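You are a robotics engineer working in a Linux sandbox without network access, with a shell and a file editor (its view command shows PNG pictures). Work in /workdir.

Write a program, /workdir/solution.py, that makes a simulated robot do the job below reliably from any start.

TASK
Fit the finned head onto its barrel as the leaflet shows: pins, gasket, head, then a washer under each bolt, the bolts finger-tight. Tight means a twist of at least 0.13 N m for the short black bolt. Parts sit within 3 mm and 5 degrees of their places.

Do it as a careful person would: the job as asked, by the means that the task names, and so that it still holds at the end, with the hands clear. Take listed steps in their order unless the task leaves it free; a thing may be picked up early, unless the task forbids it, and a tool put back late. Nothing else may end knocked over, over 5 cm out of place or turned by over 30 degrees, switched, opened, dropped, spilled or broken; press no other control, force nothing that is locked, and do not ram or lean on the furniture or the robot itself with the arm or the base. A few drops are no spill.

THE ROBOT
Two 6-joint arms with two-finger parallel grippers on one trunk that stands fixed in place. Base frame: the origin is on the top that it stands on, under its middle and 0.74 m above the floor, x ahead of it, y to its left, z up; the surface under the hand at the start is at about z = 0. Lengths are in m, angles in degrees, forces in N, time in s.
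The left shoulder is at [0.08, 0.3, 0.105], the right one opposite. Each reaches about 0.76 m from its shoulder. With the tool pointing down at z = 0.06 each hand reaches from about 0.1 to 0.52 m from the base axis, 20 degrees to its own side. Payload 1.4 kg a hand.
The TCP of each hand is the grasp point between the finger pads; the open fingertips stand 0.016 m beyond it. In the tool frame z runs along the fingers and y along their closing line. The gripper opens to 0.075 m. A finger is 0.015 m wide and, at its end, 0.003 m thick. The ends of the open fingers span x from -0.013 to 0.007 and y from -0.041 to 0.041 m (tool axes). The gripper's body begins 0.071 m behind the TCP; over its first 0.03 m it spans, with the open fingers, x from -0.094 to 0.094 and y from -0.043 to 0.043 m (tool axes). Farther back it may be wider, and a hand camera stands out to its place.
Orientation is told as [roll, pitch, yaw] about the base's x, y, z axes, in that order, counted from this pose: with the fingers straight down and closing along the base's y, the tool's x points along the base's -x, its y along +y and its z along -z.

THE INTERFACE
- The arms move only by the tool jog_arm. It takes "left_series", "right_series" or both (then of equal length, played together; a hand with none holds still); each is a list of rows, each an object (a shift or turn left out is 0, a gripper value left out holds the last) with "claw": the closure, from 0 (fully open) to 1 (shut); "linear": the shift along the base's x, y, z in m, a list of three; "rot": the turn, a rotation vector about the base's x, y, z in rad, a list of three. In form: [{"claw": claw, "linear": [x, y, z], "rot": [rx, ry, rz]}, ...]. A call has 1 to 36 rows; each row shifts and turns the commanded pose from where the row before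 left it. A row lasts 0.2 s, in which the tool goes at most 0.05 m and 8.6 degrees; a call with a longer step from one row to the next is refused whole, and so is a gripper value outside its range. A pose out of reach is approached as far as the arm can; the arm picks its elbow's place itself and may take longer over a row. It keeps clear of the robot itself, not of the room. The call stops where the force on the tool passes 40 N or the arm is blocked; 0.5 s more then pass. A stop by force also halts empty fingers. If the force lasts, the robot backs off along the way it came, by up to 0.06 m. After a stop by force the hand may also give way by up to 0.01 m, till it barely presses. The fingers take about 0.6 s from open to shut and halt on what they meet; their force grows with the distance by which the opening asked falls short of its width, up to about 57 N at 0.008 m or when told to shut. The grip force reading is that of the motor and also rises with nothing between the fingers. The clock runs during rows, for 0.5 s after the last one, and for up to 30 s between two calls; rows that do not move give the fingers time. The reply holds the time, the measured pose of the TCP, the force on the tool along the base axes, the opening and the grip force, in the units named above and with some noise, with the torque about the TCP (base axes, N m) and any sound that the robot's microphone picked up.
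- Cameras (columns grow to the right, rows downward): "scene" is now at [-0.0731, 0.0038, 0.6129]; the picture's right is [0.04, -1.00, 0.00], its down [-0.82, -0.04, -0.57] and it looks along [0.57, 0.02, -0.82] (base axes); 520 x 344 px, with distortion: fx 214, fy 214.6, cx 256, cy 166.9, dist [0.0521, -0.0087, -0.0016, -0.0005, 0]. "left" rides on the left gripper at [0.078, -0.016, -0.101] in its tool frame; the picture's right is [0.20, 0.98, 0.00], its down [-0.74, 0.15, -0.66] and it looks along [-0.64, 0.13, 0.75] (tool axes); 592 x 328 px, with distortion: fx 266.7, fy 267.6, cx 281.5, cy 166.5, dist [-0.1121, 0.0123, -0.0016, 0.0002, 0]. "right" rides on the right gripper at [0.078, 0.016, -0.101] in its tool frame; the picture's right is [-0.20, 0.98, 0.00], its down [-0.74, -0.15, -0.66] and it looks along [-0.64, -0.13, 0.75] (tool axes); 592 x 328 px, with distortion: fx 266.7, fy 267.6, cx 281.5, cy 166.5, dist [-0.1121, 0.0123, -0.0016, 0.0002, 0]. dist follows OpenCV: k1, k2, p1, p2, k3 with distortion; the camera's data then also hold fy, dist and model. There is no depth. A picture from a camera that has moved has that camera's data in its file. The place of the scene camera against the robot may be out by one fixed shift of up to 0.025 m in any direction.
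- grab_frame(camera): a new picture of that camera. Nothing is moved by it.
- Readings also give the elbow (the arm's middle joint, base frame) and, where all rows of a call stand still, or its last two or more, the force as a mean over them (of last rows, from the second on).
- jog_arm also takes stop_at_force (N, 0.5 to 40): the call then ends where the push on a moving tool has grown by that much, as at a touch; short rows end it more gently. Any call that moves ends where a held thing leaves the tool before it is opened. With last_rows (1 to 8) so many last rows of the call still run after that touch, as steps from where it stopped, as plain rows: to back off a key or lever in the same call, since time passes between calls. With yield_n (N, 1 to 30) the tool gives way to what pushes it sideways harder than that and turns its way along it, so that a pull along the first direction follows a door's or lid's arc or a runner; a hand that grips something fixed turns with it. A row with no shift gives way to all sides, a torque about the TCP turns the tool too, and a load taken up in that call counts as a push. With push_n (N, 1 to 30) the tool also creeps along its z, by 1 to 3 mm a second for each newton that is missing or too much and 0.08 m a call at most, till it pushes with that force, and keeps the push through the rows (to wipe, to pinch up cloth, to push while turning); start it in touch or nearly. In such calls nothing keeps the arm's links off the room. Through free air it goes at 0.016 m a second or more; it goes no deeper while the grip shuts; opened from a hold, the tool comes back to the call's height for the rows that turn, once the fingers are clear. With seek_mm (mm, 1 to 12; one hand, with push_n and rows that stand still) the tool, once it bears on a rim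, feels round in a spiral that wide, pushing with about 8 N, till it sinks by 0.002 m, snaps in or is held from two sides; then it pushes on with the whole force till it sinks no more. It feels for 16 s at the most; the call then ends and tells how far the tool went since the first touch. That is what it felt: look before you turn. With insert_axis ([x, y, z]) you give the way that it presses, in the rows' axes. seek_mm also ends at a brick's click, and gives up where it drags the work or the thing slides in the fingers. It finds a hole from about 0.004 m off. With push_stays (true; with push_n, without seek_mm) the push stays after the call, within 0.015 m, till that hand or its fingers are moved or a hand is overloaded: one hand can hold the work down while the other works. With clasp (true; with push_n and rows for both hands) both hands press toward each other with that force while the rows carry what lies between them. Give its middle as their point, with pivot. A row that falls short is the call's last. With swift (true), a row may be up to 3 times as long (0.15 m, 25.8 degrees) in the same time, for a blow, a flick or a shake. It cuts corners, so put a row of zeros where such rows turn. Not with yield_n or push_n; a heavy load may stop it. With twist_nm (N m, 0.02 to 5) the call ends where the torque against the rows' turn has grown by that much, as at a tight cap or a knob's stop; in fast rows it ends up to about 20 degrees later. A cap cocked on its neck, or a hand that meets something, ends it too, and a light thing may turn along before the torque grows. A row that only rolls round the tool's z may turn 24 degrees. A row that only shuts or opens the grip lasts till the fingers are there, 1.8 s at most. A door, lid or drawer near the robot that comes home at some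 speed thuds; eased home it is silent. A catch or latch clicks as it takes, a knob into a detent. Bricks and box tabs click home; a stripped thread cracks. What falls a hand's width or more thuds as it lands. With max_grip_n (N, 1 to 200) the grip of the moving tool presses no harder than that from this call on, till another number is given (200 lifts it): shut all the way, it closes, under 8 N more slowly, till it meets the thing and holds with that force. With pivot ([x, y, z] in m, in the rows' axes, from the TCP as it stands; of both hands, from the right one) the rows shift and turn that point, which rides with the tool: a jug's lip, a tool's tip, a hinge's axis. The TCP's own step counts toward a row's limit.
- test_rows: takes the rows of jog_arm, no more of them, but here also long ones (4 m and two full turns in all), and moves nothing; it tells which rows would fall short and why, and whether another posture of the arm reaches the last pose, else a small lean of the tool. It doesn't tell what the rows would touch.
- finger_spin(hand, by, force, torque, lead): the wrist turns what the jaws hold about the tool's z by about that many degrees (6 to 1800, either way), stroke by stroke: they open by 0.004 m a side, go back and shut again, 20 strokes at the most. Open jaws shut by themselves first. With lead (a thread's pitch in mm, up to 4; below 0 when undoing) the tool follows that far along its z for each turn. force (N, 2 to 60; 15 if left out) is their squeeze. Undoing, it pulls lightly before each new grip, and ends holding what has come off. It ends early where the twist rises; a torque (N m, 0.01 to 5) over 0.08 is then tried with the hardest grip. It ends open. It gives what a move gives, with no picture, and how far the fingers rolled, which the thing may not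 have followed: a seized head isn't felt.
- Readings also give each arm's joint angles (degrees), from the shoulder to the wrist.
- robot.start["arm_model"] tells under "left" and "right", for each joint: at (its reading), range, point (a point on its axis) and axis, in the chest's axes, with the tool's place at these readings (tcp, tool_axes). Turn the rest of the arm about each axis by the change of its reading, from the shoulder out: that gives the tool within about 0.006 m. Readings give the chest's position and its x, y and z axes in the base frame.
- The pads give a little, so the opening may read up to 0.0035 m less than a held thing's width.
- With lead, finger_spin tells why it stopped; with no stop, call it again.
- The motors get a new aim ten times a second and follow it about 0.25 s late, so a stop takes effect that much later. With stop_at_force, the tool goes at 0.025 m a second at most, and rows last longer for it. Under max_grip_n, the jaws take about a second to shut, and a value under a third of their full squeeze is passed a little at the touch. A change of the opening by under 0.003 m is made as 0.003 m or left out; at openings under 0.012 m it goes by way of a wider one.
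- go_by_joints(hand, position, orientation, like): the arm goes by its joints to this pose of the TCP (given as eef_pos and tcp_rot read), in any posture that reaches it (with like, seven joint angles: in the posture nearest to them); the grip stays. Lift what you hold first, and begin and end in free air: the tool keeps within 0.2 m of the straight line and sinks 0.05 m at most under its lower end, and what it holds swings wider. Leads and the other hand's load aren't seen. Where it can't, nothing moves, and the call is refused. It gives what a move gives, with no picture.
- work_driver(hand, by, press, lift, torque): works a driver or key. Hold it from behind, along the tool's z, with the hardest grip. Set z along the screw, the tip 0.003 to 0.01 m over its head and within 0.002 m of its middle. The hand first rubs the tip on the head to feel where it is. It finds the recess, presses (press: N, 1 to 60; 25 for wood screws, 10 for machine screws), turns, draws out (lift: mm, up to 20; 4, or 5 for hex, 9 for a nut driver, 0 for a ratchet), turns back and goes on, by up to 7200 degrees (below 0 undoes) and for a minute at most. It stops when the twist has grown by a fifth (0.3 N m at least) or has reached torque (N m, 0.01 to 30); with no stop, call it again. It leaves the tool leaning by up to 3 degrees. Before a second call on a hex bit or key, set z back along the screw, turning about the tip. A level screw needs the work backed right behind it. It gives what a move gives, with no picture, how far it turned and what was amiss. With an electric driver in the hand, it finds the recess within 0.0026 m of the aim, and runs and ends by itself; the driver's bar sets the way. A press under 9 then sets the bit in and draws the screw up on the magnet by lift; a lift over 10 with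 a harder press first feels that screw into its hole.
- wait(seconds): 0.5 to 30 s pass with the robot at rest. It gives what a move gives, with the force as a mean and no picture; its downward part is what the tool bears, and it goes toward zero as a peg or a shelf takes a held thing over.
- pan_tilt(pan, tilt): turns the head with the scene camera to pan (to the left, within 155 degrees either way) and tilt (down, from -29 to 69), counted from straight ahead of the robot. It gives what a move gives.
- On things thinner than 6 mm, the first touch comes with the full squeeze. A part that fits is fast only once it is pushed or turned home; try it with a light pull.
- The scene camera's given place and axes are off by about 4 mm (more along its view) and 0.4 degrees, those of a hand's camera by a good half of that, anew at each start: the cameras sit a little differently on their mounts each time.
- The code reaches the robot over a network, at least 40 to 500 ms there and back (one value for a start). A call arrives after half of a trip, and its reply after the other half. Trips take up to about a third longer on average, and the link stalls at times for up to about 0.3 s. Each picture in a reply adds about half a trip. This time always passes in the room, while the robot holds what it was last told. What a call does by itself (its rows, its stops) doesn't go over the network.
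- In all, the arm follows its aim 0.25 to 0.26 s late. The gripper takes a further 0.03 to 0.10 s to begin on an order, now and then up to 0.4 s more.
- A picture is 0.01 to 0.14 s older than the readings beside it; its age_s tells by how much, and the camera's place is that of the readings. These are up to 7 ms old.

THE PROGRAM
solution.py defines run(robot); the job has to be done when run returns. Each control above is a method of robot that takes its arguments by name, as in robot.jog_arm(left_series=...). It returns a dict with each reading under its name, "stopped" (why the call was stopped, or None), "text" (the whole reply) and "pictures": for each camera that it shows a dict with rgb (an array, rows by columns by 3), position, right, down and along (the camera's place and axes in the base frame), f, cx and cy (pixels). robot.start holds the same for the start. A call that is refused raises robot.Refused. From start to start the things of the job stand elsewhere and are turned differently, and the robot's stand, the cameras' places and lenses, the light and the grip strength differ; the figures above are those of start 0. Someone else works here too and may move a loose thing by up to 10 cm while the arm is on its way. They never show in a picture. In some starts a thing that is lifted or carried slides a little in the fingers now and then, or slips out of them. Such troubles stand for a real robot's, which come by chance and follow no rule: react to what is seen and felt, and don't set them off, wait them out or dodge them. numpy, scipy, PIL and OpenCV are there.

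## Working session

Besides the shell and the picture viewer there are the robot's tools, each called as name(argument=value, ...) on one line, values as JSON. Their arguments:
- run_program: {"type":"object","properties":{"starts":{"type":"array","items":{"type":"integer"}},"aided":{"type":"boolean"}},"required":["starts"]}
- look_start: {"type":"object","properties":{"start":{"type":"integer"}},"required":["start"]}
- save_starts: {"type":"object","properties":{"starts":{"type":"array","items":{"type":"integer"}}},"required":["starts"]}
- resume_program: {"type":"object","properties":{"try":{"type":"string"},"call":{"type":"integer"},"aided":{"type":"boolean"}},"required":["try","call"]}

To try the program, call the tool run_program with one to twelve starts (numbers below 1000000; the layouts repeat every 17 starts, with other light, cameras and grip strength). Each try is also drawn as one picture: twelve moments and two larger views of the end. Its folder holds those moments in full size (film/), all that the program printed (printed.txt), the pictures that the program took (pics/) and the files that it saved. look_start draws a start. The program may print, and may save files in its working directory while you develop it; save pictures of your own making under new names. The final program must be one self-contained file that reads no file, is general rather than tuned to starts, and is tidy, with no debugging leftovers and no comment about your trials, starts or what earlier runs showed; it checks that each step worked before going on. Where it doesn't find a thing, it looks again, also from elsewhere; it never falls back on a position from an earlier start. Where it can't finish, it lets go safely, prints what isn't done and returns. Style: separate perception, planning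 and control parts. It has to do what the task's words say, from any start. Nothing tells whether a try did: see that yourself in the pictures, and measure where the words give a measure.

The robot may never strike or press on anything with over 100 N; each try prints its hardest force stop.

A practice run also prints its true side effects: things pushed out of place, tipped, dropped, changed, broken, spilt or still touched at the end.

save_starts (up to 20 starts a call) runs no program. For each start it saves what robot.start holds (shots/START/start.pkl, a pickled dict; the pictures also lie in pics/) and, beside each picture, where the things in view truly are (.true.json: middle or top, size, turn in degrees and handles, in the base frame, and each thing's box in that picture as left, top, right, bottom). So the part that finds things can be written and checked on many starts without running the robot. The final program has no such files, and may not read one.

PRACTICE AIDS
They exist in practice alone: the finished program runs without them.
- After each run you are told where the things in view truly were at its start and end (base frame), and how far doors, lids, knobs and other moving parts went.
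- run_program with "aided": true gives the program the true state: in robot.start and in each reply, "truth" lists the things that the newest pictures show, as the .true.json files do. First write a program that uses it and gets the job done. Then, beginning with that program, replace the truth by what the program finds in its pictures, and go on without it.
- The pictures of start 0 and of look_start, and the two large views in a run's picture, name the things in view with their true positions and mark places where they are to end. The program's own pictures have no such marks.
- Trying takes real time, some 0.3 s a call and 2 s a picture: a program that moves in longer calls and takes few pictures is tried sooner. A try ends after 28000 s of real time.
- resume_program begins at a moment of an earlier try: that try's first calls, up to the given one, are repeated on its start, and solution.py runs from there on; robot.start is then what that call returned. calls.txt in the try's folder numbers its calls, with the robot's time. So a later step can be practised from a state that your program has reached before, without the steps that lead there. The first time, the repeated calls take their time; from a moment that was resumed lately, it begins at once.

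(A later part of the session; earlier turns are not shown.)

run_program(starts=[35,36,37,38,39,40,41,42,43,44,46,47], aided=true)

```text
start 35: the program ran to its end; ended at 1058 s after 470 calls; force stops 0; side effects: none; picture: runs/041_start35/film.png
truly, at the start (base frame, m): finned cylinder barrel middle [0.326, -0.023, 0.045], turned 143.0 degrees; locating pin middle [0.404, 0.158, 0.02], turned -146.0 degrees; locating pin middle [0.451, 0.25, 0.02], turned 133.0 degrees; copper head gasket middle [0.36, 0.249, 0.023], turned -92.0 degrees; finned cylinder head middle [0.354, -0.233, 0.036], turned -90.0 degrees; thick washer middle [0.318, -0.344, 0.018], turned -90.0 degrees; thick washer middle [0.318, -0.394, 0.018], turned -90.0 degrees; thick washer middle [0.378, -0.344, 0.018], turned -90.0 degrees; thick washer middle [0.378, -0.394, 0.018], turned -90.0 degrees; short black bolt middle [0.449, -0.213, 0.037], turned -90.0 degrees; short black bolt middle [0.43, -0.455, 0.008], turned 112.0 degrees; short black bolt middle [0.448, -0.313, 0.037], turned -90.0 degrees; short black bolt middle [0.448, -0.363, 0.037], turned -90.0 degrees; bolt board middle [0.373, -0.288, 0.019], turned -90.0 degrees; gasket board middle [0.358, 0.215, 0.011], turned -92.0 degrees; leaflet middle [0.607, -0.017, 0.133], turned -92.0 degrees
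truly, at the end (base frame, m): finned cylinder barrel middle [0.326, -0.023, 0.045], turned 143.0 degrees; copper head gasket middle [0.333, -0.014, 0.091], turned 143.0 degrees; finned cylinder head middle [0.326, -0.023, 0.12], turned 143.0 degrees; thick washer middle [0.279, -0.026, 0.126], turned -38.0 degrees; thick washer middle [0.335, -0.072, 0.126], turned -28.0 degrees; thick washer middle [0.376, -0.02, 0.126], turned -35.0 degrees; thick washer middle [0.318, 0.025, 0.126], turned -7.0 degrees; short black bolt middle [0.449, -0.213, 0.037], turned -90.0 degrees; short black bolt middle [0.43, -0.455, 0.008], turned 112.0 degrees; short black bolt middle [0.448, -0.313, 0.037], turned -90.0 degrees; short black bolt middle [0.448, -0.363, 0.037], turned -90.0 degrees; bolt board middle [0.373, -0.288, 0.019], turned -90.0 degrees; gasket board middle [0.358, 0.214, 0.011], turned -92.0 degrees; white wiping cloth middle [0.304, -0.723, 0.018], its own corners [[0.345, -0.807, 0.001], [0.268, -0.77, 0.001], [0.257, -0.723, 0.001], [0.34, -0.593, 0.001]], 30% lying open

start 36: the program ran to its end; ended at 1416 s after 649 calls; force stops 0; side effects: none; picture: runs/041_start36/film.png
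truly, at the start (base frame, m): finned cylinder barrel middle [0.347, 0.069, 0.045], turned -68.0 degrees; locating pin middle [0.412, 0.352, 0.02], turned -3.0 degrees; locating pin middle [0.342, 0.435, 0.012], turned -156.0 degrees; copper head gasket middle [0.319, 0.339, 0.023], turned -90.0 degrees; finned cylinder head middle [0.258, -0.133, 0.036], turned 36.0 degrees; thick washer middle [0.263, -0.247, 0.018], turned -90.0 degrees; thick washer middle [0.263, -0.297, 0.018], turned -90.0 degrees; thick washer middle [0.323, -0.247, 0.018], turned -90.0 degrees; thick washer middle [0.323, -0.297, 0.018], turned -90.0 degrees; short black bolt middle [0.363, -0.205, 0.016], turned 120.0 degrees; short black bolt middle [0.355, -0.115, 0.016], turned -179.0 degrees; short black bolt middle [0.392, -0.354, 0.008], turned -113.0 degrees; short black bolt middle [0.37, -0.269, 0.016], turned 36.0 degrees; gasket board middle [0.318, 0.304, 0.011], turned -90.0 degrees; bolt board middle [0.318, -0.191, 0.019], turned -90.0 degrees; leaflet middle [0.58, -0.022, 0.133], turned -90.0 degrees
truly, at the end (base frame, m): finned cylinder barrel middle [0.347, 0.069, 0.045], turned -68.0 degrees; copper head gasket middle [0.337, 0.065, 0.091], turned -68.0 degrees; finned cylinder head middle [0.347, 0.07, 0.12], turned -68.0 degrees; thick washer middle [0.364, 0.117, 0.126], turned 5.0 degrees; thick washer middle [0.301, 0.092, 0.126], turned -77.0 degrees; thick washer middle [0.393, 0.047, 0.126], turned -57.0 degrees; thick washer middle [0.329, 0.021, 0.126], turned -37.0 degrees; short black bolt middle [0.393, 0.046, 0.111], turned 4.0 degrees; short black bolt middle [0.301, 0.092, 0.111], turned 7.0 degrees; short black bolt middle [0.365, 0.117, 0.111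], turned -62.0 degrees; short black bolt middle [0.329, 0.021, 0.111], turned 53.0 degrees; gasket board middle [0.318, 0.304, 0.011], turned -90.0 degrees; white wiping cloth middle [0.254, -0.623, 0.018], its own corners [[0.295, -0.707, 0.001], [0.218, -0.67, 0.001], [0.207, -0.623, 0.001], [0.29, -0.493, 0.001]], 30% lying open; bolt board middle [0.318, -0.191, 0.019], turned -90.0 degrees; orange wiping cloth middle [0.015, -0.596, 0.015], its own corners [[-0.029, -0.717, 0.01], [0.009, -0.639, 0.001], [0.08, -0.493, 0.001], [0.11, -0.615, 0.001]], 32% lying open

start 37: the program ran to its end; ended at 454 s after 210 calls; force stops 0; side effects: none; picture: runs/041_start37/film.png
truly, at the start (base frame, m): finned cylinder barrel middle [0.218, 0.115, 0.045], turned 164.0 degrees; locating pin middle [0.334, 0.435, 0.02], turned -13.0 degrees; locating pin middle [0.349, 0.483, 0.012], turned 41.0 degrees; copper head gasket middle [0.255, 0.375, 0.023], turned -83.0 degrees; finned cylinder head middle [0.216, -0.082, 0.036], turned -2.0 degrees; thick washer middle [0.213, -0.197, 0.018], turned -90.0 degrees; thick washer middle [0.213, -0.247, 0.018], turned -90.0 degrees; thick washer middle [0.273, -0.197, 0.018], turned -90.0 degrees; thick washer middle [0.273, -0.247, 0.018], turned -90.0 degrees; short black bolt middle [0.363, -0.039, 0.016], turned 115.0 degrees; short black bolt middle [0.306, -0.189, 0.02], turned 65.0 degrees; short black bolt middle [0.303, -0.096, 0.016], turned 50.0 degrees; short black bolt middle [0.343, -0.261, 0.016], turned 153.0 degrees; gasket board middle [0.258, 0.34, 0.011], turned -83.0 degrees; bolt board middle [0.268, -0.141, 0.019], turned -90.0 degrees; leaflet middle [0.511, 0.01,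 0.133], turned -88.0 degrees
truly, at the end (base frame, m): finned cylinder barrel middle [0.218, 0.115, 0.045], turned 164.0 degrees; locating pin middle [0.261, 0.111, 0.09], turned -85.0 degrees; locating pin middle [0.178, 0.134, 0.09], turned -42.0 degrees; copper head gasket middle [0.221, 0.125, 0.091], turned 164.0 degrees; finned cylinder head middle [0.219, -0.077, 0.036], turned -3.0 degrees; thick washer middle [0.213, -0.197, 0.018], turned -90.0 degrees; thick washer middle [0.213, -0.247, 0.018], turned -90.0 degrees; thick washer middle [0.273, -0.197, 0.018], turned -90.0 degrees; thick washer middle [0.273, -0.247, 0.018], turned -90.0 degrees; short black bolt middle [0.362, -0.039, 0.016], turned 164.0 degrees; short black bolt middle [0.305, -0.189, 0.02], turned 114.0 degrees; short black bolt middle [0.303, -0.095, 0.016], turned 91.0 degrees; short black bolt middle [0.343, -0.262, 0.016], turned -166.0 degrees; bolt board middle [0.268, -0.141, 0.019], turned -90.0 degrees; gasket board middle [0.258, 0.34, 0.011], turned -83.0 degrees; leaflet middle [0.511, 0.01, 0.133], turned -88.0 degrees

start 38: the program ran to its end; ended at 1072 s after 452 calls; force stops 0; side effects: none; picture: runs/041_start38/film.png
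truly, at the start (base frame, m): finned cylinder barrel middle [0.34, 0.033, 0.045], turned -178.0 degrees; locating pin middle [0.385, 0.194, 0.013], turned -76.0 degrees; locating pin middle [0.391, 0.311, 0.02], turned -80.0 degrees; copper head gasket middle [0.296, 0.286, 0.023], turned -76.0 degrees; finned cylinder head middle [0.264, -0.157, 0.036], turned 32.0 degrees; thick washer middle [0.26, -0.277, 0.018], turned -91.0 degrees; thick washer middle [0.259, -0.327, 0.018], turned -91.0 degrees; thick washer middle [0.32, -0.278, 0.018], turned -91.0 degrees; thick washer middle [0.319, -0.328, 0.018], turned -91.0 degrees; short black bolt middle [0.392, -0.148, 0.037], turned -91.0 degrees; short black bolt middle [0.365, -0.323, 0.016], turned 105.0 degrees; short black bolt middle [0.286, -0.388, 0.008], turned -32.0 degrees; short black bolt middle [0.363, -0.241, 0.016], turned 80.0 degrees; bolt board middle [0.316, -0.222, 0.019], turned -91.0 degrees; gasket board middle [0.304, 0.252, 0.011], turned -76.0 degrees; leaflet middle [0.569, -0.024, 0.133], turned -94.0 degrees
truly, at the end (base frame, m): finned cylinder barrel middle [0.34, 0.033, 0.045], turned -178.0 degrees; copper head gasket middle [0.339, 0.043, 0.091], turned -178.0 degrees; finned cylinder head middle [0.34, 0.033, 0.12], turned -178.0 degrees; thick washer middle [0.38, 0.001, 0.126], turned -92.0 degrees; thick washer middle [0.377, 0.068, 0.126], turned -80.0 degrees; thick washer middle [0.301, 0.065, 0.129], turned -44.0 degrees; thick washer middle [0.302, 0.065, 0.126], turned -33.0 degrees; short black bolt middle [0.392, -0.148, 0.037], turned -91.0 degrees; short black bolt middle [0.364, -0.323, 0.016], turned 154.0 degrees; short black bolt middle [0.286, -0.388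, 0.008], turned -32.0 degrees; short black bolt middle [0.362, -0.241, 0.016], turned 120.0 degrees; leaflet middle [0.569, -0.024, 0.133], turned -94.0 degrees; gasket board middle [0.304, 0.252, 0.011], turned -76.0 degrees; bolt board middle [0.316, -0.222, 0.019], turned -91.0 degrees; white wiping cloth middle [0.254, -0.673, 0.018], its own corners [[0.295, -0.757, 0.001], [0.218, -0.72, 0.001], [0.207, -0.673, 0.001], [0.29, -0.543, 0.001]], 30% lying open

start 39: the program ran to its end; ended at 1534 s after 673 calls; force stops 0; side effects: none; picture: runs/041_start39/film.png
truly, at the start (base frame, m): finned cylinder barrel middle [0.316, 0.07, 0.045], turned -106.0 degrees; locating pin middle [0.292, 0.267, 0.02], turned -162.0 degrees; locating pin middle [0.434, 0.343, 0.02], turned 176.0 degrees; copper head gasket middle [0.331, 0.375, 0.023], turned -82.0 degrees; finned cylinder head middle [0.313, -0.145, 0.036], turned -94.0 degrees; thick washer middle [0.313, -0.247, 0.018], turned -90.0 degrees; thick washer middle [0.313, -0.297, 0.018], turned -90.0 degrees; thick washer middle [0.373, -0.247, 0.018], turned -90.0 degrees; thick washer middle [0.373, -0.297, 0.018], turned -90.0 degrees; short black bolt middle [0.413, -0.096, 0.016], turned 60.0 degrees; short black bolt middle [0.443, -0.166, 0.037], turned -90.0 degrees; short black bolt middle [0.443, -0.216, 0.037], turned -90.0 degrees; short black bolt middle [0.428, -0.326, 0.013], turned -49.0 degrees; gasket board middle [0.335, 0.34, 0.011], turned -82.0 degrees; bolt board middle [0.368, -0.191, 0.019], turned -90.0 degrees; leaflet middle [0.629, 0.031, 0.133], turned -90.0 degrees
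truly, at the end (base frame, m): finned cylinder barrel middle [0.316, 0.07, 0.045], turned -106.0 degrees; copper head gasket middle [0.306, 0.073, 0.091], turned -106.0 degrees; finned cylinder head middle [0.317, 0.07, 0.12], turned -106.0 degrees; thick washer middle [0.273, 0.042, 0.126], turned -52.0 degrees; thick washer middle [0.294, 0.116, 0.126], turned -34.0 degrees; thick washer middle [0.339, 0.024, 0.126], turned -50.0 degrees; thick washer middle [0.36, 0.097, 0.126], turned -34.0 degrees; short black bolt middle [0.273, 0.042, 0.111], turned 15.0 degrees; short black bolt middle [0.359, 0.097, 0.111], turned 96.0 degrees; short black bolt middle [0.339, 0.024, 0.111], turned 98.0 degrees; short black bolt middle [0.294, 0.115, 0.111], turned -53.0 degrees; gasket board middle [0.335, 0.341, 0.011], turned -82.0 degrees; white wiping cloth middle [0.304, -0.623, 0.018], its own corners [[0.345, -0.707, 0.001], [0.268, -0.67, 0.001], [0.257, -0.623, 0.001], [0.34, -0.493, 0.001]], 30% lying open; bolt board middle [0.368, -0.191, 0.019], turned -90.0 degrees; orange wiping cloth middle [0.065, -0.596, 0.015], its own corners [[0.021, -0.717, 0.01], [0.059, -0.639, 0.001], [0.13, -0.493, 0.001], [0.16, -0.615, 0.001]], 32% lying open

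start 40: the program ran to its end; ended at 1245 s after 530 calls; force stops 0; side effects: none; picture: runs/041_start40/film.png
truly, at the start (base frame, m): finned cylinder barrel middle [0.358, 0.019, 0.045], turned -90.0 degrees; locating pin middle [0.378, 0.196, 0.02], turned 69.0 degrees; copper head gasket middle [0.367, 0.279, 0.023], turned -81.0 degrees; finned cylinder head middle [0.277, -0.178, 0.036], turned 123.0 degrees; thick washer middle [0.313, -0.297, 0.018], turned -90.0 degrees; thick washer middle [0.313, -0.347, 0.018], turned -90.0 degrees; thick washer middle [0.373, -0.297, 0.018], turned -90.0 degrees; thick washer middle [0.373, -0.347, 0.018], turned -90.0 degrees; short black bolt middle [0.443, -0.166, 0.037], turned -90.0 degrees; short black bolt middle [0.443, -0.216, 0.037], turned -90.0 degrees; short black bolt middle [0.431, -0.366, 0.016], turned -52.0 degrees; short black bolt middle [0.419, -0.3, 0.016], turned 3.0 degrees; gasket board middle [0.371, 0.244, 0.011], turned -81.0 degrees; bolt board middle [0.368, -0.241, 0.019], turned -90.0 degrees; leaflet middle [0.625, -0.025, 0.133], turned -91.0 degrees; white wiping cloth middle [0.304, -0.673, 0.018], its own corners [[0.345, -0.757, 0.001], [0.268, -0.72, 0.001], [0.257, -0.673, 0.001], [0.34, -0.543, 0.001]], 30% lying open
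truly, at the end (base frame, m): finned cylinder barrel middle [0.358, 0.019, 0.045], turned -90.0 degrees; copper head gasket middle [0.347, 0.019, 0.091], turned -90.0 degrees; finned cylinder head middle [0.358, 0.02, 0.12], turned -90.0 degrees; thick washer middle [0.392, 0.057, 0.126], turned -39.0 degrees; thick washer middle [0.324, 0.058, 0.126], turned -30.0 degrees; thick washer middle [0.39, -0.018, 0.129], turned -54.0 degrees; short black bolt middle [0.443, -0.166, 0.037], turned -90.0 degrees; short black bolt middle [0.443, -0.216, 0.037], turned -90.0 degrees; short black bolt middle [0.431, -0.366, 0.016], turned -52.0 degrees; short black bolt middle [0.419, -0.3, 0.016], turned 3.0 degrees; gasket board middle [0.371, 0.244, 0.011], turned -81.0 degrees; bolt board middle [0.368, -0.241, 0.019], turned -90.0 degrees; white wiping cloth middle [0.304, -0.673, 0.018], its own corners [[0.345, -0.757, 0.001], [0.268, -0.72, 0.001], [0.257, -0.673, 0.001], [0.34, -0.543, 0.001]], 30% lying open; orange wiping cloth middle [0.065, -0.646, 0.015], its own corners [[0.021, -0.767, 0.01], [0.059, -0.689, 0.001], [0.13, -0.543, 0.001], [0.16, -0.665, 0.001]], 32% lying open

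start 41: the program ran to its end; ended at 193 s after 81 calls; force stops 0; side effects: none; picture: runs/041_start41/film.png
truly, at the start (base frame, m): finned cylinder barrel middle [0.277, 0.073, 0.045], turned 18.0 degrees; locating pin middle [0.185, 0.234, 0.02], turned 34.0 degrees; locating pin middle [0.328, 0.415, 0.012], turned -12.0 degrees; copper head gasket middle [0.269, 0.339, 0.023], turned -90.0 degrees; finned cylinder head middle [0.187, -0.126, 0.036], turned 117.0 degrees; thick washer middle [0.213, -0.247, 0.018], turned -90.0 degrees; thick washer middle [0.213, -0.297, 0.018], turned -90.0 degrees; thick washer middle [0.273, -0.247, 0.018], turned -90.0 degrees; thick washer middle [0.273, -0.297, 0.018], turned -90.0 degrees; short black bolt middle [0.308, -0.094, 0.016], turned 76.0 degrees; short black bolt middle [0.404, -0.102, 0.008], turned 161.0 degrees; short black bolt middle [0.343, -0.216, 0.037], turned -90.0 degrees; short black bolt middle [0.264, -0.346, 0.008], turned -44.0 degrees; gasket board middle [0.268, 0.304, 0.011], turned -90.0 degrees; bolt board middle [0.268, -0.191, 0.019], turned -90.0 degrees; leaflet middle [0.521, 0.027, 0.133], turned -87.0 degrees
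truly, at the end (base frame, m): finned cylinder barrel middle [0.277, 0.073, 0.045], turned 18.0 degrees; locating pin middle [0.32, 0.079, 0.09], turned -29.0 degrees; copper head gasket middle [0.269, 0.339, 0.023], turned -90.0 degrees; finned cylinder head middle [0.187, -0.126, 0.036], turned 117.0 degrees; thick washer middle [0.213, -0.247, 0.018], turned -90.0 degrees; thick washer middle [0.213, -0.297, 0.018], turned -90.0 degrees; thick washer middle [0.273, -0.247, 0.018], turned -90.0 degrees; thick washer middle [0.273, -0.297, 0.018], turned -90.0 degrees; short black bolt middle [0.308, -0.094, 0.016], turned 76.0 degrees; short black bolt middle [0.404, -0.102, 0.008], turned 161.0 degrees; short black bolt middle [0.343, -0.216, 0.037], turned -90.0 degrees; short black bolt middle [0.264, -0.346, 0.008], turned -44.0 degrees; leaflet middle [0.521, 0.027, 0.133], turned -87.0 degrees; gasket board middle [0.268, 0.304, 0.011], turned -90.0 degrees; bolt board middle [0.268, -0.191, 0.019], turned -90.0 degrees

start 42: the program ran to its end; ended at 1672 s after 692 calls; force stops 0; side effects: none; picture: runs/041_start42/film.png
truly, at the start (base frame, m): finned cylinder barrel middle [0.243, 0.057, 0.045], turned 97.0 degrees; locating pin middle [0.177, 0.336, 0.02], turned 102.0 degrees; locating pin middle [0.35, 0.293, 0.02], turned 136.0 degrees; copper head gasket middle [0.272, 0.341, 0.023], turned -95.0 degrees; finned cylinder head middle [0.223, -0.151, 0.036], turned -162.0 degrees; thick washer middle [0.213, -0.247, 0.018], turned -90.0 degrees; thick washer middle [0.213, -0.297, 0.018], turned -90.0 degrees; thick washer middle [0.273, -0.247, 0.018], turned -90.0 degrees; thick washer middle [0.273, -0.297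, 0.018], turned -90.0 degrees; short black bolt middle [0.343, -0.116, 0.037], turned -90.0 degrees; short black bolt middle [0.343, -0.166, 0.037], turned -90.0 degrees; short black bolt middle [0.249, -0.343, 0.013], turned -104.0 degrees; short black bolt middle [0.341, -0.31, 0.016], turned -179.0 degrees; gasket board middle [0.268, 0.306, 0.011], turned -95.0 degrees; bolt board middle [0.268, -0.191, 0.019], turned -90.0 degrees; leaflet middle [0.533, 0.106, 0.133], turned -91.0 degrees
truly, at the end (base frame, m): finned cylinder barrel middle [0.243, 0.057, 0.045], turned 97.0 degrees; copper head gasket middle [0.254, 0.058, 0.091], turned 97.0 degrees; finned cylinder head middle [0.243, 0.056, 0.12], turned 97.0 degrees; thick washer middle [0.282, 0.023, 0.126], turned -10.0 degrees; thick washer middle [0.273, 0.098, 0.126], turned 16.0 degrees; thick washer middle [0.205, 0.09, 0.126], turned -36.0 degrees; short black bolt middle [0.205, 0.09, 0.111], turned 58.0 degrees; short black bolt middle [0.214, 0.015, 0.111], turned 118.0 degrees; short black bolt middle [0.282, 0.023, 0.111], turned 20.0 degrees; short black bolt middle [0.272, 0.099, 0.111], turned -21.0 degrees; gasket board middle [0.268, 0.306, 0.011], turned -95.0 degrees; white wiping cloth middle [0.204, -0.623, 0.018], its own corners [[0.245, -0.707, 0.001], [0.168, -0.67, 0.001], [0.157, -0.623, 0.001], [0.24, -0.493, 0.001]], 30% lying open; bolt board middle [0.268, -0.191, 0.019], turned -90.0 degrees; leaflet middle [0.533, 0.106, 0.133], turned -91.0 degrees

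start 43: the program ran to its end; ended at 325 s after 173 calls; force stops 0; side effects: none; picture: runs/041_start43/film.png
truly, at the start (base frame, m): finned cylinder barrel middle [0.289, 0.075, 0.045], turned 112.0 degrees; locating pin middle [0.347, 0.345, 0.02], turned 155.0 degrees; copper head gasket middle [0.26, 0.382, 0.023], turned -89.0 degrees; finned cylinder head middle [0.248, -0.136, 0.036], turned -90.0 degrees; thick washer middle [0.213, -0.247, 0.018], turned -90.0 degrees; thick washer middle [0.213, -0.297, 0.018], turned -90.0 degrees; thick washer middle [0.273, -0.247, 0.018], turned -90.0 degrees; thick washer middle [0.273, -0.297, 0.018], turned -90.0 degrees; short black bolt middle [0.343, -0.116, 0.037], turned -90.0 degrees; short black bolt middle [0.34, -0.34, 0.008], turned -117.0 degrees; short black bolt middle [0.343, -0.216, 0.037], turned -90.0 degrees; short black bolt middle [0.322, -0.297, 0.016], turned -141.0 degrees; gasket board middle [0.259, 0.347, 0.011], turned -89.0 degrees; bolt board middle [0.268, -0.191, 0.019], turned -90.0 degrees; leaflet middle [0.511, 0.012, 0.133], turned -87.0 degrees; white wiping cloth middle [0.204, -0.623, 0.018], its own corners [[0.245, -0.707, 0.001], [0.168, -0.67, 0.001], [0.157, -0.623, 0.001], [0.24, -0.493, 0.001]], 30% lying open
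truly, at the end (base frame, m): finned cylinder barrel middle [0.289, 0.075, 0.045], turned 112.0 degrees; locating pin middle [0.28, 0.118, 0.09], turned 108.0 degrees; locating pin middle [0.312, 0.038, 0.09], turned 14.0 degrees; copper head gasket middle [0.299, 0.079, 0.091], turned 112.0 degrees; finned cylinder head middle [0.248, -0.136, 0.036], turned -90.0 degrees; thick washer middle [0.213, -0.247, 0.018], turned -90.0 degrees; thick washer middle [0.213, -0.297, 0.018], turned -90.0 degrees; thick washer middle [0.273, -0.247, 0.018], turned -90.0 degrees; thick washer middle [0.273, -0.297, 0.018], turned -90.0 degrees; short black bolt middle [0.343, -0.116, 0.037], turned -90.0 degrees; short black bolt middle [0.34, -0.34, 0.008], turned -117.0 degrees; short black bolt middle [0.343, -0.216, 0.037], turned -90.0 degrees; short black bolt middle [0.322, -0.297, 0.016], turned -141.0 degrees; bolt board middle [0.268, -0.191, 0.019], turned -90.0 degrees; leaflet middle [0.511, 0.012, 0.133], turned -87.0 degrees; gasket board middle [0.259, 0.347, 0.011], turned -89.0 degrees

start 44: the program ran to its end; ended at 481 s after 210 calls; force stops 0; side effects: none; picture: runs/041_start44/film.png
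truly, at the start (base frame, m): finned cylinder barrel middle [0.308, 0.069, 0.045], turned -90.0 degrees; locating pin middle [0.253, 0.279, 0.02], turned -128.0 degrees; copper head gasket middle [0.317, 0.382, 0.023], turned -80.0 degrees; finned cylinder head middle [0.231, -0.118, 0.036], turned -66.0 degrees; thick washer middle [0.263, -0.244, 0.018], turned -88.0 degrees; thick washer middle [0.264, -0.294, 0.018], turned -88.0 degrees; thick washer middle [0.322, -0.242, 0.018], turned -88.0 degrees; thick washer middle [0.324, -0.292, 0.018], turned -88.0 degrees; short black bolt middle [0.387, -0.32, 0.013], turned -144.0 degrees; short black bolt middle [0.39, -0.159, 0.037], turned -88.0 degrees; short black bolt middle [0.33, -0.141, 0.016], turned 160.0 degrees; short black bolt middle [0.28, -0.347, 0.008], turned -68.0 degrees; gasket board middle [0.322, 0.348, 0.011], turned -80.0 degrees; bolt board middle [0.316, -0.187, 0.019], turned -88.0 degrees; leaflet middle [0.542, -0.002, 0.133], turned -89.0 degrees; white wiping cloth middle [0.254, -0.623, 0.018], its own corners [[0.295, -0.707, 0.001], [0.218, -0.67, 0.001], [0.207, -0.623, 0.001], [0.29, -0.493, 0.001]], 30% lying open
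truly, at the end (base frame, m): finned cylinder barrel middle [0.308, 0.069, 0.045], turned -90.0 degrees; locating pin middle [0.3, 0.026, 0.09], turned -18.0 degrees; locating pin middle [0.3, 0.112, 0.09], turned 66.0 degrees; copper head gasket middle [0.297, 0.069, 0.091], turned -90.0 degrees; finned cylinder head middle [0.231, -0.118, 0.036], turned -66.0 degrees; thick washer middle [0.263, -0.244, 0.018], turned -88.0 degrees; thick washer middle [0.264, -0.294, 0.018], turned -88.0 degrees; thick washer middle [0.322, -0.242, 0.018], turned -88.0 degrees; thick washer middle [0.324, -0.292, 0.018], turned -88.0 degrees; short black bolt middle [0.387, -0.32, 0.013], turned -144.0 degrees; short black bolt middle [0.39, -0.159, 0.037], turned -88.0 degrees; short black bolt middle [0.33, -0.141, 0.016], turned 160.0 degrees; short black bolt middle [0.28, -0.347, 0.008], turned -68.0 degrees; bolt board middle [0.316, -0.187, 0.019], turned -88.0 degrees; leaflet middle [0.542, -0.002, 0.133], turned -89.0 degrees; gasket board middle [0.322, 0.348, 0.011], turned -80.0 degrees

start 46: the program ran to its end; ended at 358 s after 172 calls; force stops 1, the hardest at 49 N; side effects: none; picture: runs/041_start46/film.png
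truly, at the start (base frame, m): finned cylinder barrel middle [0.358, 0.036, 0.045], turned -83.0 degrees; locating pin middle [0.272, 0.261, 0.02], turned 72.0 degrees; locating pin middle [0.449, 0.263, 0.02], turned -91.0 degrees; copper head gasket middle [0.367, 0.292, 0.023], turned -88.0 degrees; finned cylinder head middle [0.301, -0.145, 0.036], turned -100.0 degrees; thick washer middle [0.313, -0.297, 0.018], turned -90.0 degrees; thick washer middle [0.313, -0.347, 0.018], turned -90.0 degrees; thick washer middle [0.373, -0.297, 0.018], turned -90.0 degrees; thick washer middle [0.373, -0.347, 0.018], turned -90.0 degrees; short black bolt middle [0.41, -0.2, 0.016], turned -56.0 degrees; short black bolt middle [0.447, -0.458, 0.008], turned 153.0 degrees; short black bolt middle [0.323, -0.243, 0.016], turned 154.0 degrees; short black bolt middle [0.35, -0.385, 0.012], turned -97.0 degrees; gasket board middle [0.367, 0.257, 0.011], turned -88.0 degrees; bolt board middle [0.368, -0.241, 0.019], turned -90.0 degrees; leaflet middle [0.597, 0.001, 0.133], turned -91.0 degrees
truly, at the end (base frame, m): finned cylinder barrel middle [0.358, 0.036, 0.045], turned -83.0 degrees; locating pin middle [0.356, -0.008, 0.09], turned 42.0 degrees; locating pin middle [0.345, 0.078, 0.09], turned -55.0 degrees; copper head gasket middle [0.347, 0.034, 0.091], turned -83.0 degrees; finned cylinder head middle [0.301, -0.145, 0.036], turned -100.0 degrees; thick washer middle [0.313, -0.297, 0.018], turned -90.0 degrees; thick washer middle [0.313, -0.347, 0.018], turned -90.0 degrees; thick washer middle [0.373, -0.297, 0.018], turned -90.0 degrees; thick washer middle [0.373, -0.347, 0.018], turned -90.0 degrees; short black bolt middle [0.41, -0.2, 0.016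], turned -56.0 degrees; short black bolt middle [0.447, -0.458, 0.008], turned 153.0 degrees; short black bolt middle [0.323, -0.243, 0.016], turned 154.0 degrees; short black bolt middle [0.35, -0.385, 0.012], turned -97.0 degrees; gasket board middle [0.367, 0.257, 0.011], turned -88.0 degrees; leaflet middle [0.597, 0.001, 0.133], turned -91.0 degrees; bolt board middle [0.368, -0.241, 0.019], turned -90.0 degrees

start 47: the program ran to its end; ended at 1519 s after 680 calls; force stops 0; side effects: none; picture: runs/041_start47/film.png
truly, at the start (base frame, m): finned cylinder barrel middle [0.318, 0.015, 0.045], turned 3.0 degrees; locating pin middle [0.298, 0.217, 0.02], turned 74.0 degrees; locating pin middle [0.445, 0.209, 0.02], turned 65.0 degrees; copper head gasket middle [0.365, 0.309, 0.023], turned -82.0 degrees; finned cylinder head middle [0.274, -0.164, 0.036], turned -133.0 degrees; thick washer middle [0.313, -0.297, 0.018], turned -90.0 degrees; thick washer middle [0.313, -0.347, 0.018], turned -90.0 degrees; thick washer middle [0.373, -0.297, 0.018], turned -90.0 degrees; thick washer middle [0.373, -0.347, 0.018], turned -90.0 degrees; short black bolt middle [0.422, -0.131, 0.016], turned -86.0 degrees; short black bolt middle [0.391, -0.217, 0.016], turned 145.0 degrees; short black bolt middle [0.466, -0.132, 0.014], turned 7.0 degrees; short black bolt middle [0.423, -0.33, 0.016], turned 43.0 degrees; gasket board middle [0.369, 0.275, 0.011], turned -82.0 degrees; bolt board middle [0.368, -0.241, 0.019], turned -90.0 degrees; leaflet middle [0.617, 0.036, 0.133], turned -90.0 degrees
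truly, at the end (base frame, m): finned cylinder barrel middle [0.318, 0.015, 0.045], turned 3.0 degrees; copper head gasket middle [0.319, 0.004, 0.091], turned 3.0 degrees; finned cylinder head middle [0.318, 0.014, 0.12], turned 3.0 degrees; thick washer middle [0.279, 0.047, 0.126], turned -37.0 degrees; thick washer middle [0.358, -0.018, 0.126], turned -39.0 degrees; thick washer middle [0.282, -0.021, 0.126], turned -38.0 degrees; thick washer middle [0.355, 0.051, 0.126], turned -27.0 degrees; short black bolt middle [0.282, -0.021, 0.111], turned -58.0 degrees; short black bolt middle [0.278, 0.047, 0.111], turned 15.0 degrees; short black bolt middle [0.358, -0.017, 0.111], turned -17.0 degrees; short black bolt middle [0.354, 0.051, 0.111], turned 23.0 degrees; gasket board middle [0.369, 0.275, 0.011], turned -82.0 degrees; bolt board middle [0.368, -0.241, 0.019], turned -90.0 degrees; white wiping cloth middle [0.304, -0.673, 0.018], its own corners [[0.345, -0.757, 0.001], [0.268, -0.72, 0.001], [0.257, -0.673, 0.001], [0.34, -0.543, 0.001]], 30% lying open; orange wiping cloth middle [0.065, -0.646, 0.015], its own corners [[0.021, -0.767, 0.01], [0.059, -0.689, 0.001], [0.13, -0.543, 0.001], [0.16, -0.665, 0.001]], 32% lying open
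```

```bash
cd /workdir/dev; cat > sum.sh <<'E'
#!/bin/bash
# sum.sh RUN [starts] : troubles only
cd /workdir/runs; R=$1; shift
for d in ${@:-$(ls -d ${R}_* | sed 's/.*start//')}; do f=${R}_start$d/out.txt; echo "-- $d: $(tail -1 $f | cut -c1-60)"
awk '/=====/{step=$(NF-1)" "$NF} /^\[[0-9]/{n=$1} /trying again|GAVE UP|Error|giving up|\[stop\].*(force|block|robot)/{print "  " n " " step ": " substr($0,1,130)} /^   at \[/{gsub(/[\[\]\047(),]/,""); print "       " substr($0,16,120)}' $f | sed 's/trying again, because//' | uniq | head -${N:-8}; done
E
chmod +x sum.sh; N=6 ./sum.sh 041
```

```text
-- 35: [470 1058s c95] end; real 1618 s
  [257 washer 3:  the washer isn't on its seat
       494 fit_part 2418
  [266 washer 3:  the arm was stopped in a straight move
       494 fit_part 2413 fetch 2212 take 2173 rise 1689 slide 1681
  [266 washer 3:  the washer has slipped out of the fingers
       493 recover 2378 put_away 2364 set_down 2194 check_hold 2179
-- 36: [649 1416s c106] end; real 3077 s
-- 37: [210 454s c42] end; real 775 s
  [118 gasket 0:  the arm was stopped in a straight move
       494 fit_part 2413 fetch 2212 take 2173 rise 1689 slide 1681
  [172 head 0:  no place to look from
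       494 fit_part 2415 fit_in 2298 post_watcher 2235 view_stack 1969 go_to_best 1900
  [191 head 0:  no place to look from
       494 fit_part 2415 fit_in 2298 post_watcher 2235 view_stack 1969 go_to_best 1900
-- 38: [452 1071s c86] end; real 2021 s
  [205 washer 0:  the washer isn't on its seat
       494 fit_part 2418
  [217 washer 0:  the arm was stopped in a straight move
       494 fit_part 2413 fetch 2212 take 2173 rise 1689 slide 1681
  [217 washer 0:  the washer has slipped out of the fingers
       493 recover 2378 put_away 2364 set_down 2194 check_hold 2179
-- 39: [673 1534s c91] end; real 3098 s
   :  not found: barrel
       494 survey 2046 find_from_afar 1849
   :  not found: barrel
       494 survey 2046 find_from_afar 1849
  [489 spin 0:  the arm was stopped in a turn
       494 tighten 2455 sweep 1758
-- 40: [530 1245s c104] end; real 1932 s
  [204 washer 0:  the washer isn't on its seat
       494 fit_part 2418
  [210 washer 0:  the arm was stopped in a straight move
       494 fit_part 2413 fetch 2212 take 2173 rise 1689 slide 1681
  [250 washer 0:  the washer isn't on its seat
       494 fit_part 2418
-- 41: [81 193s c30] end; real 372 s
  [81 pin 1:  no grip reaches the pin
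       494 fit_part 2413 fetch 2210 plan 2103
  [81 pin 1:  no grip reaches the pin
       494 fit_part 2413 fetch 2210 plan 2103
  [81 pin 1:  no grip reaches the pin
       494 fit_part 2413 fetch 2210 plan 2103
-- 42: [692 1672s c106] end; real 3190 s
  [268 bolt 0:  no place to look from
       494 fit_part 2415 fit_in 2298 post_watcher 2235 view_stack 1969 go_to_best 1900
  [291 bolt 0:  no place to look from
       494 fit_part 2415 fit_in 2298 post_watcher 2235 view_stack 1969 go_to_best 1900
  [412 bolt 3:  the arm was stopped in a straight move
       494 fit_part 2413 fetch 2212 take 2173 rise 1689 slide 1681
-- 43: [173 325s c36] end; real 612 s
  [173 gasket 0:  the gasket isn't on its seat
       494 fit_part 2418
  [173 gasket 0:  no grip reaches the gasket
       494 fit_part 2413 fetch 2210 plan 2103
  [173 gasket 0:  no grip reaches the gasket
       494 fit_part 2413 fetch 2210 plan 2103
-- 44: [210 480s c59] end; real 893 s
  [112 pin 1:  the arm was stopped in a small move
       494 fit_part 2413 fetch 2211 approach 2153 settle 1713 nudge 1699
  [132 pin 1:  no place to look from
       494 fit_part 2415 fit_in 2298 post_watcher 2235 view_stack 1969 go_to_best 1900
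  [210 gasket 0:  the gasket isn't on its seat
       494 fit_part 2418
-- 46: [172 358s c55] end; real 642 s
  [102 pin 1:    [stop] 103 jog_arm stopped in row 5 (left hand): the force on the tool passed its limit at 49 N (the readings are from after th
  [102 pin 1:  the arm was stopped in a small move
       494 fit_part 2413 fetch 2211 approach 2153 settle 1713 nudge 1699
  [172 gasket 0:  the gasket isn't on its seat
       494 fit_part 2418
  [172 gasket 0:  no grip reaches the gasket
-- 47: [680 1519s c105] end; real 3121 s
  [392 bolt 3:  the arm was stopped on its way
       494 fit_part 2413 fetch 2211 approach 2136 go 1808 travel 1668
  [482 spin 0:  the arm was stopped in a turn
       494 tighten 2455 sweep 1758
```

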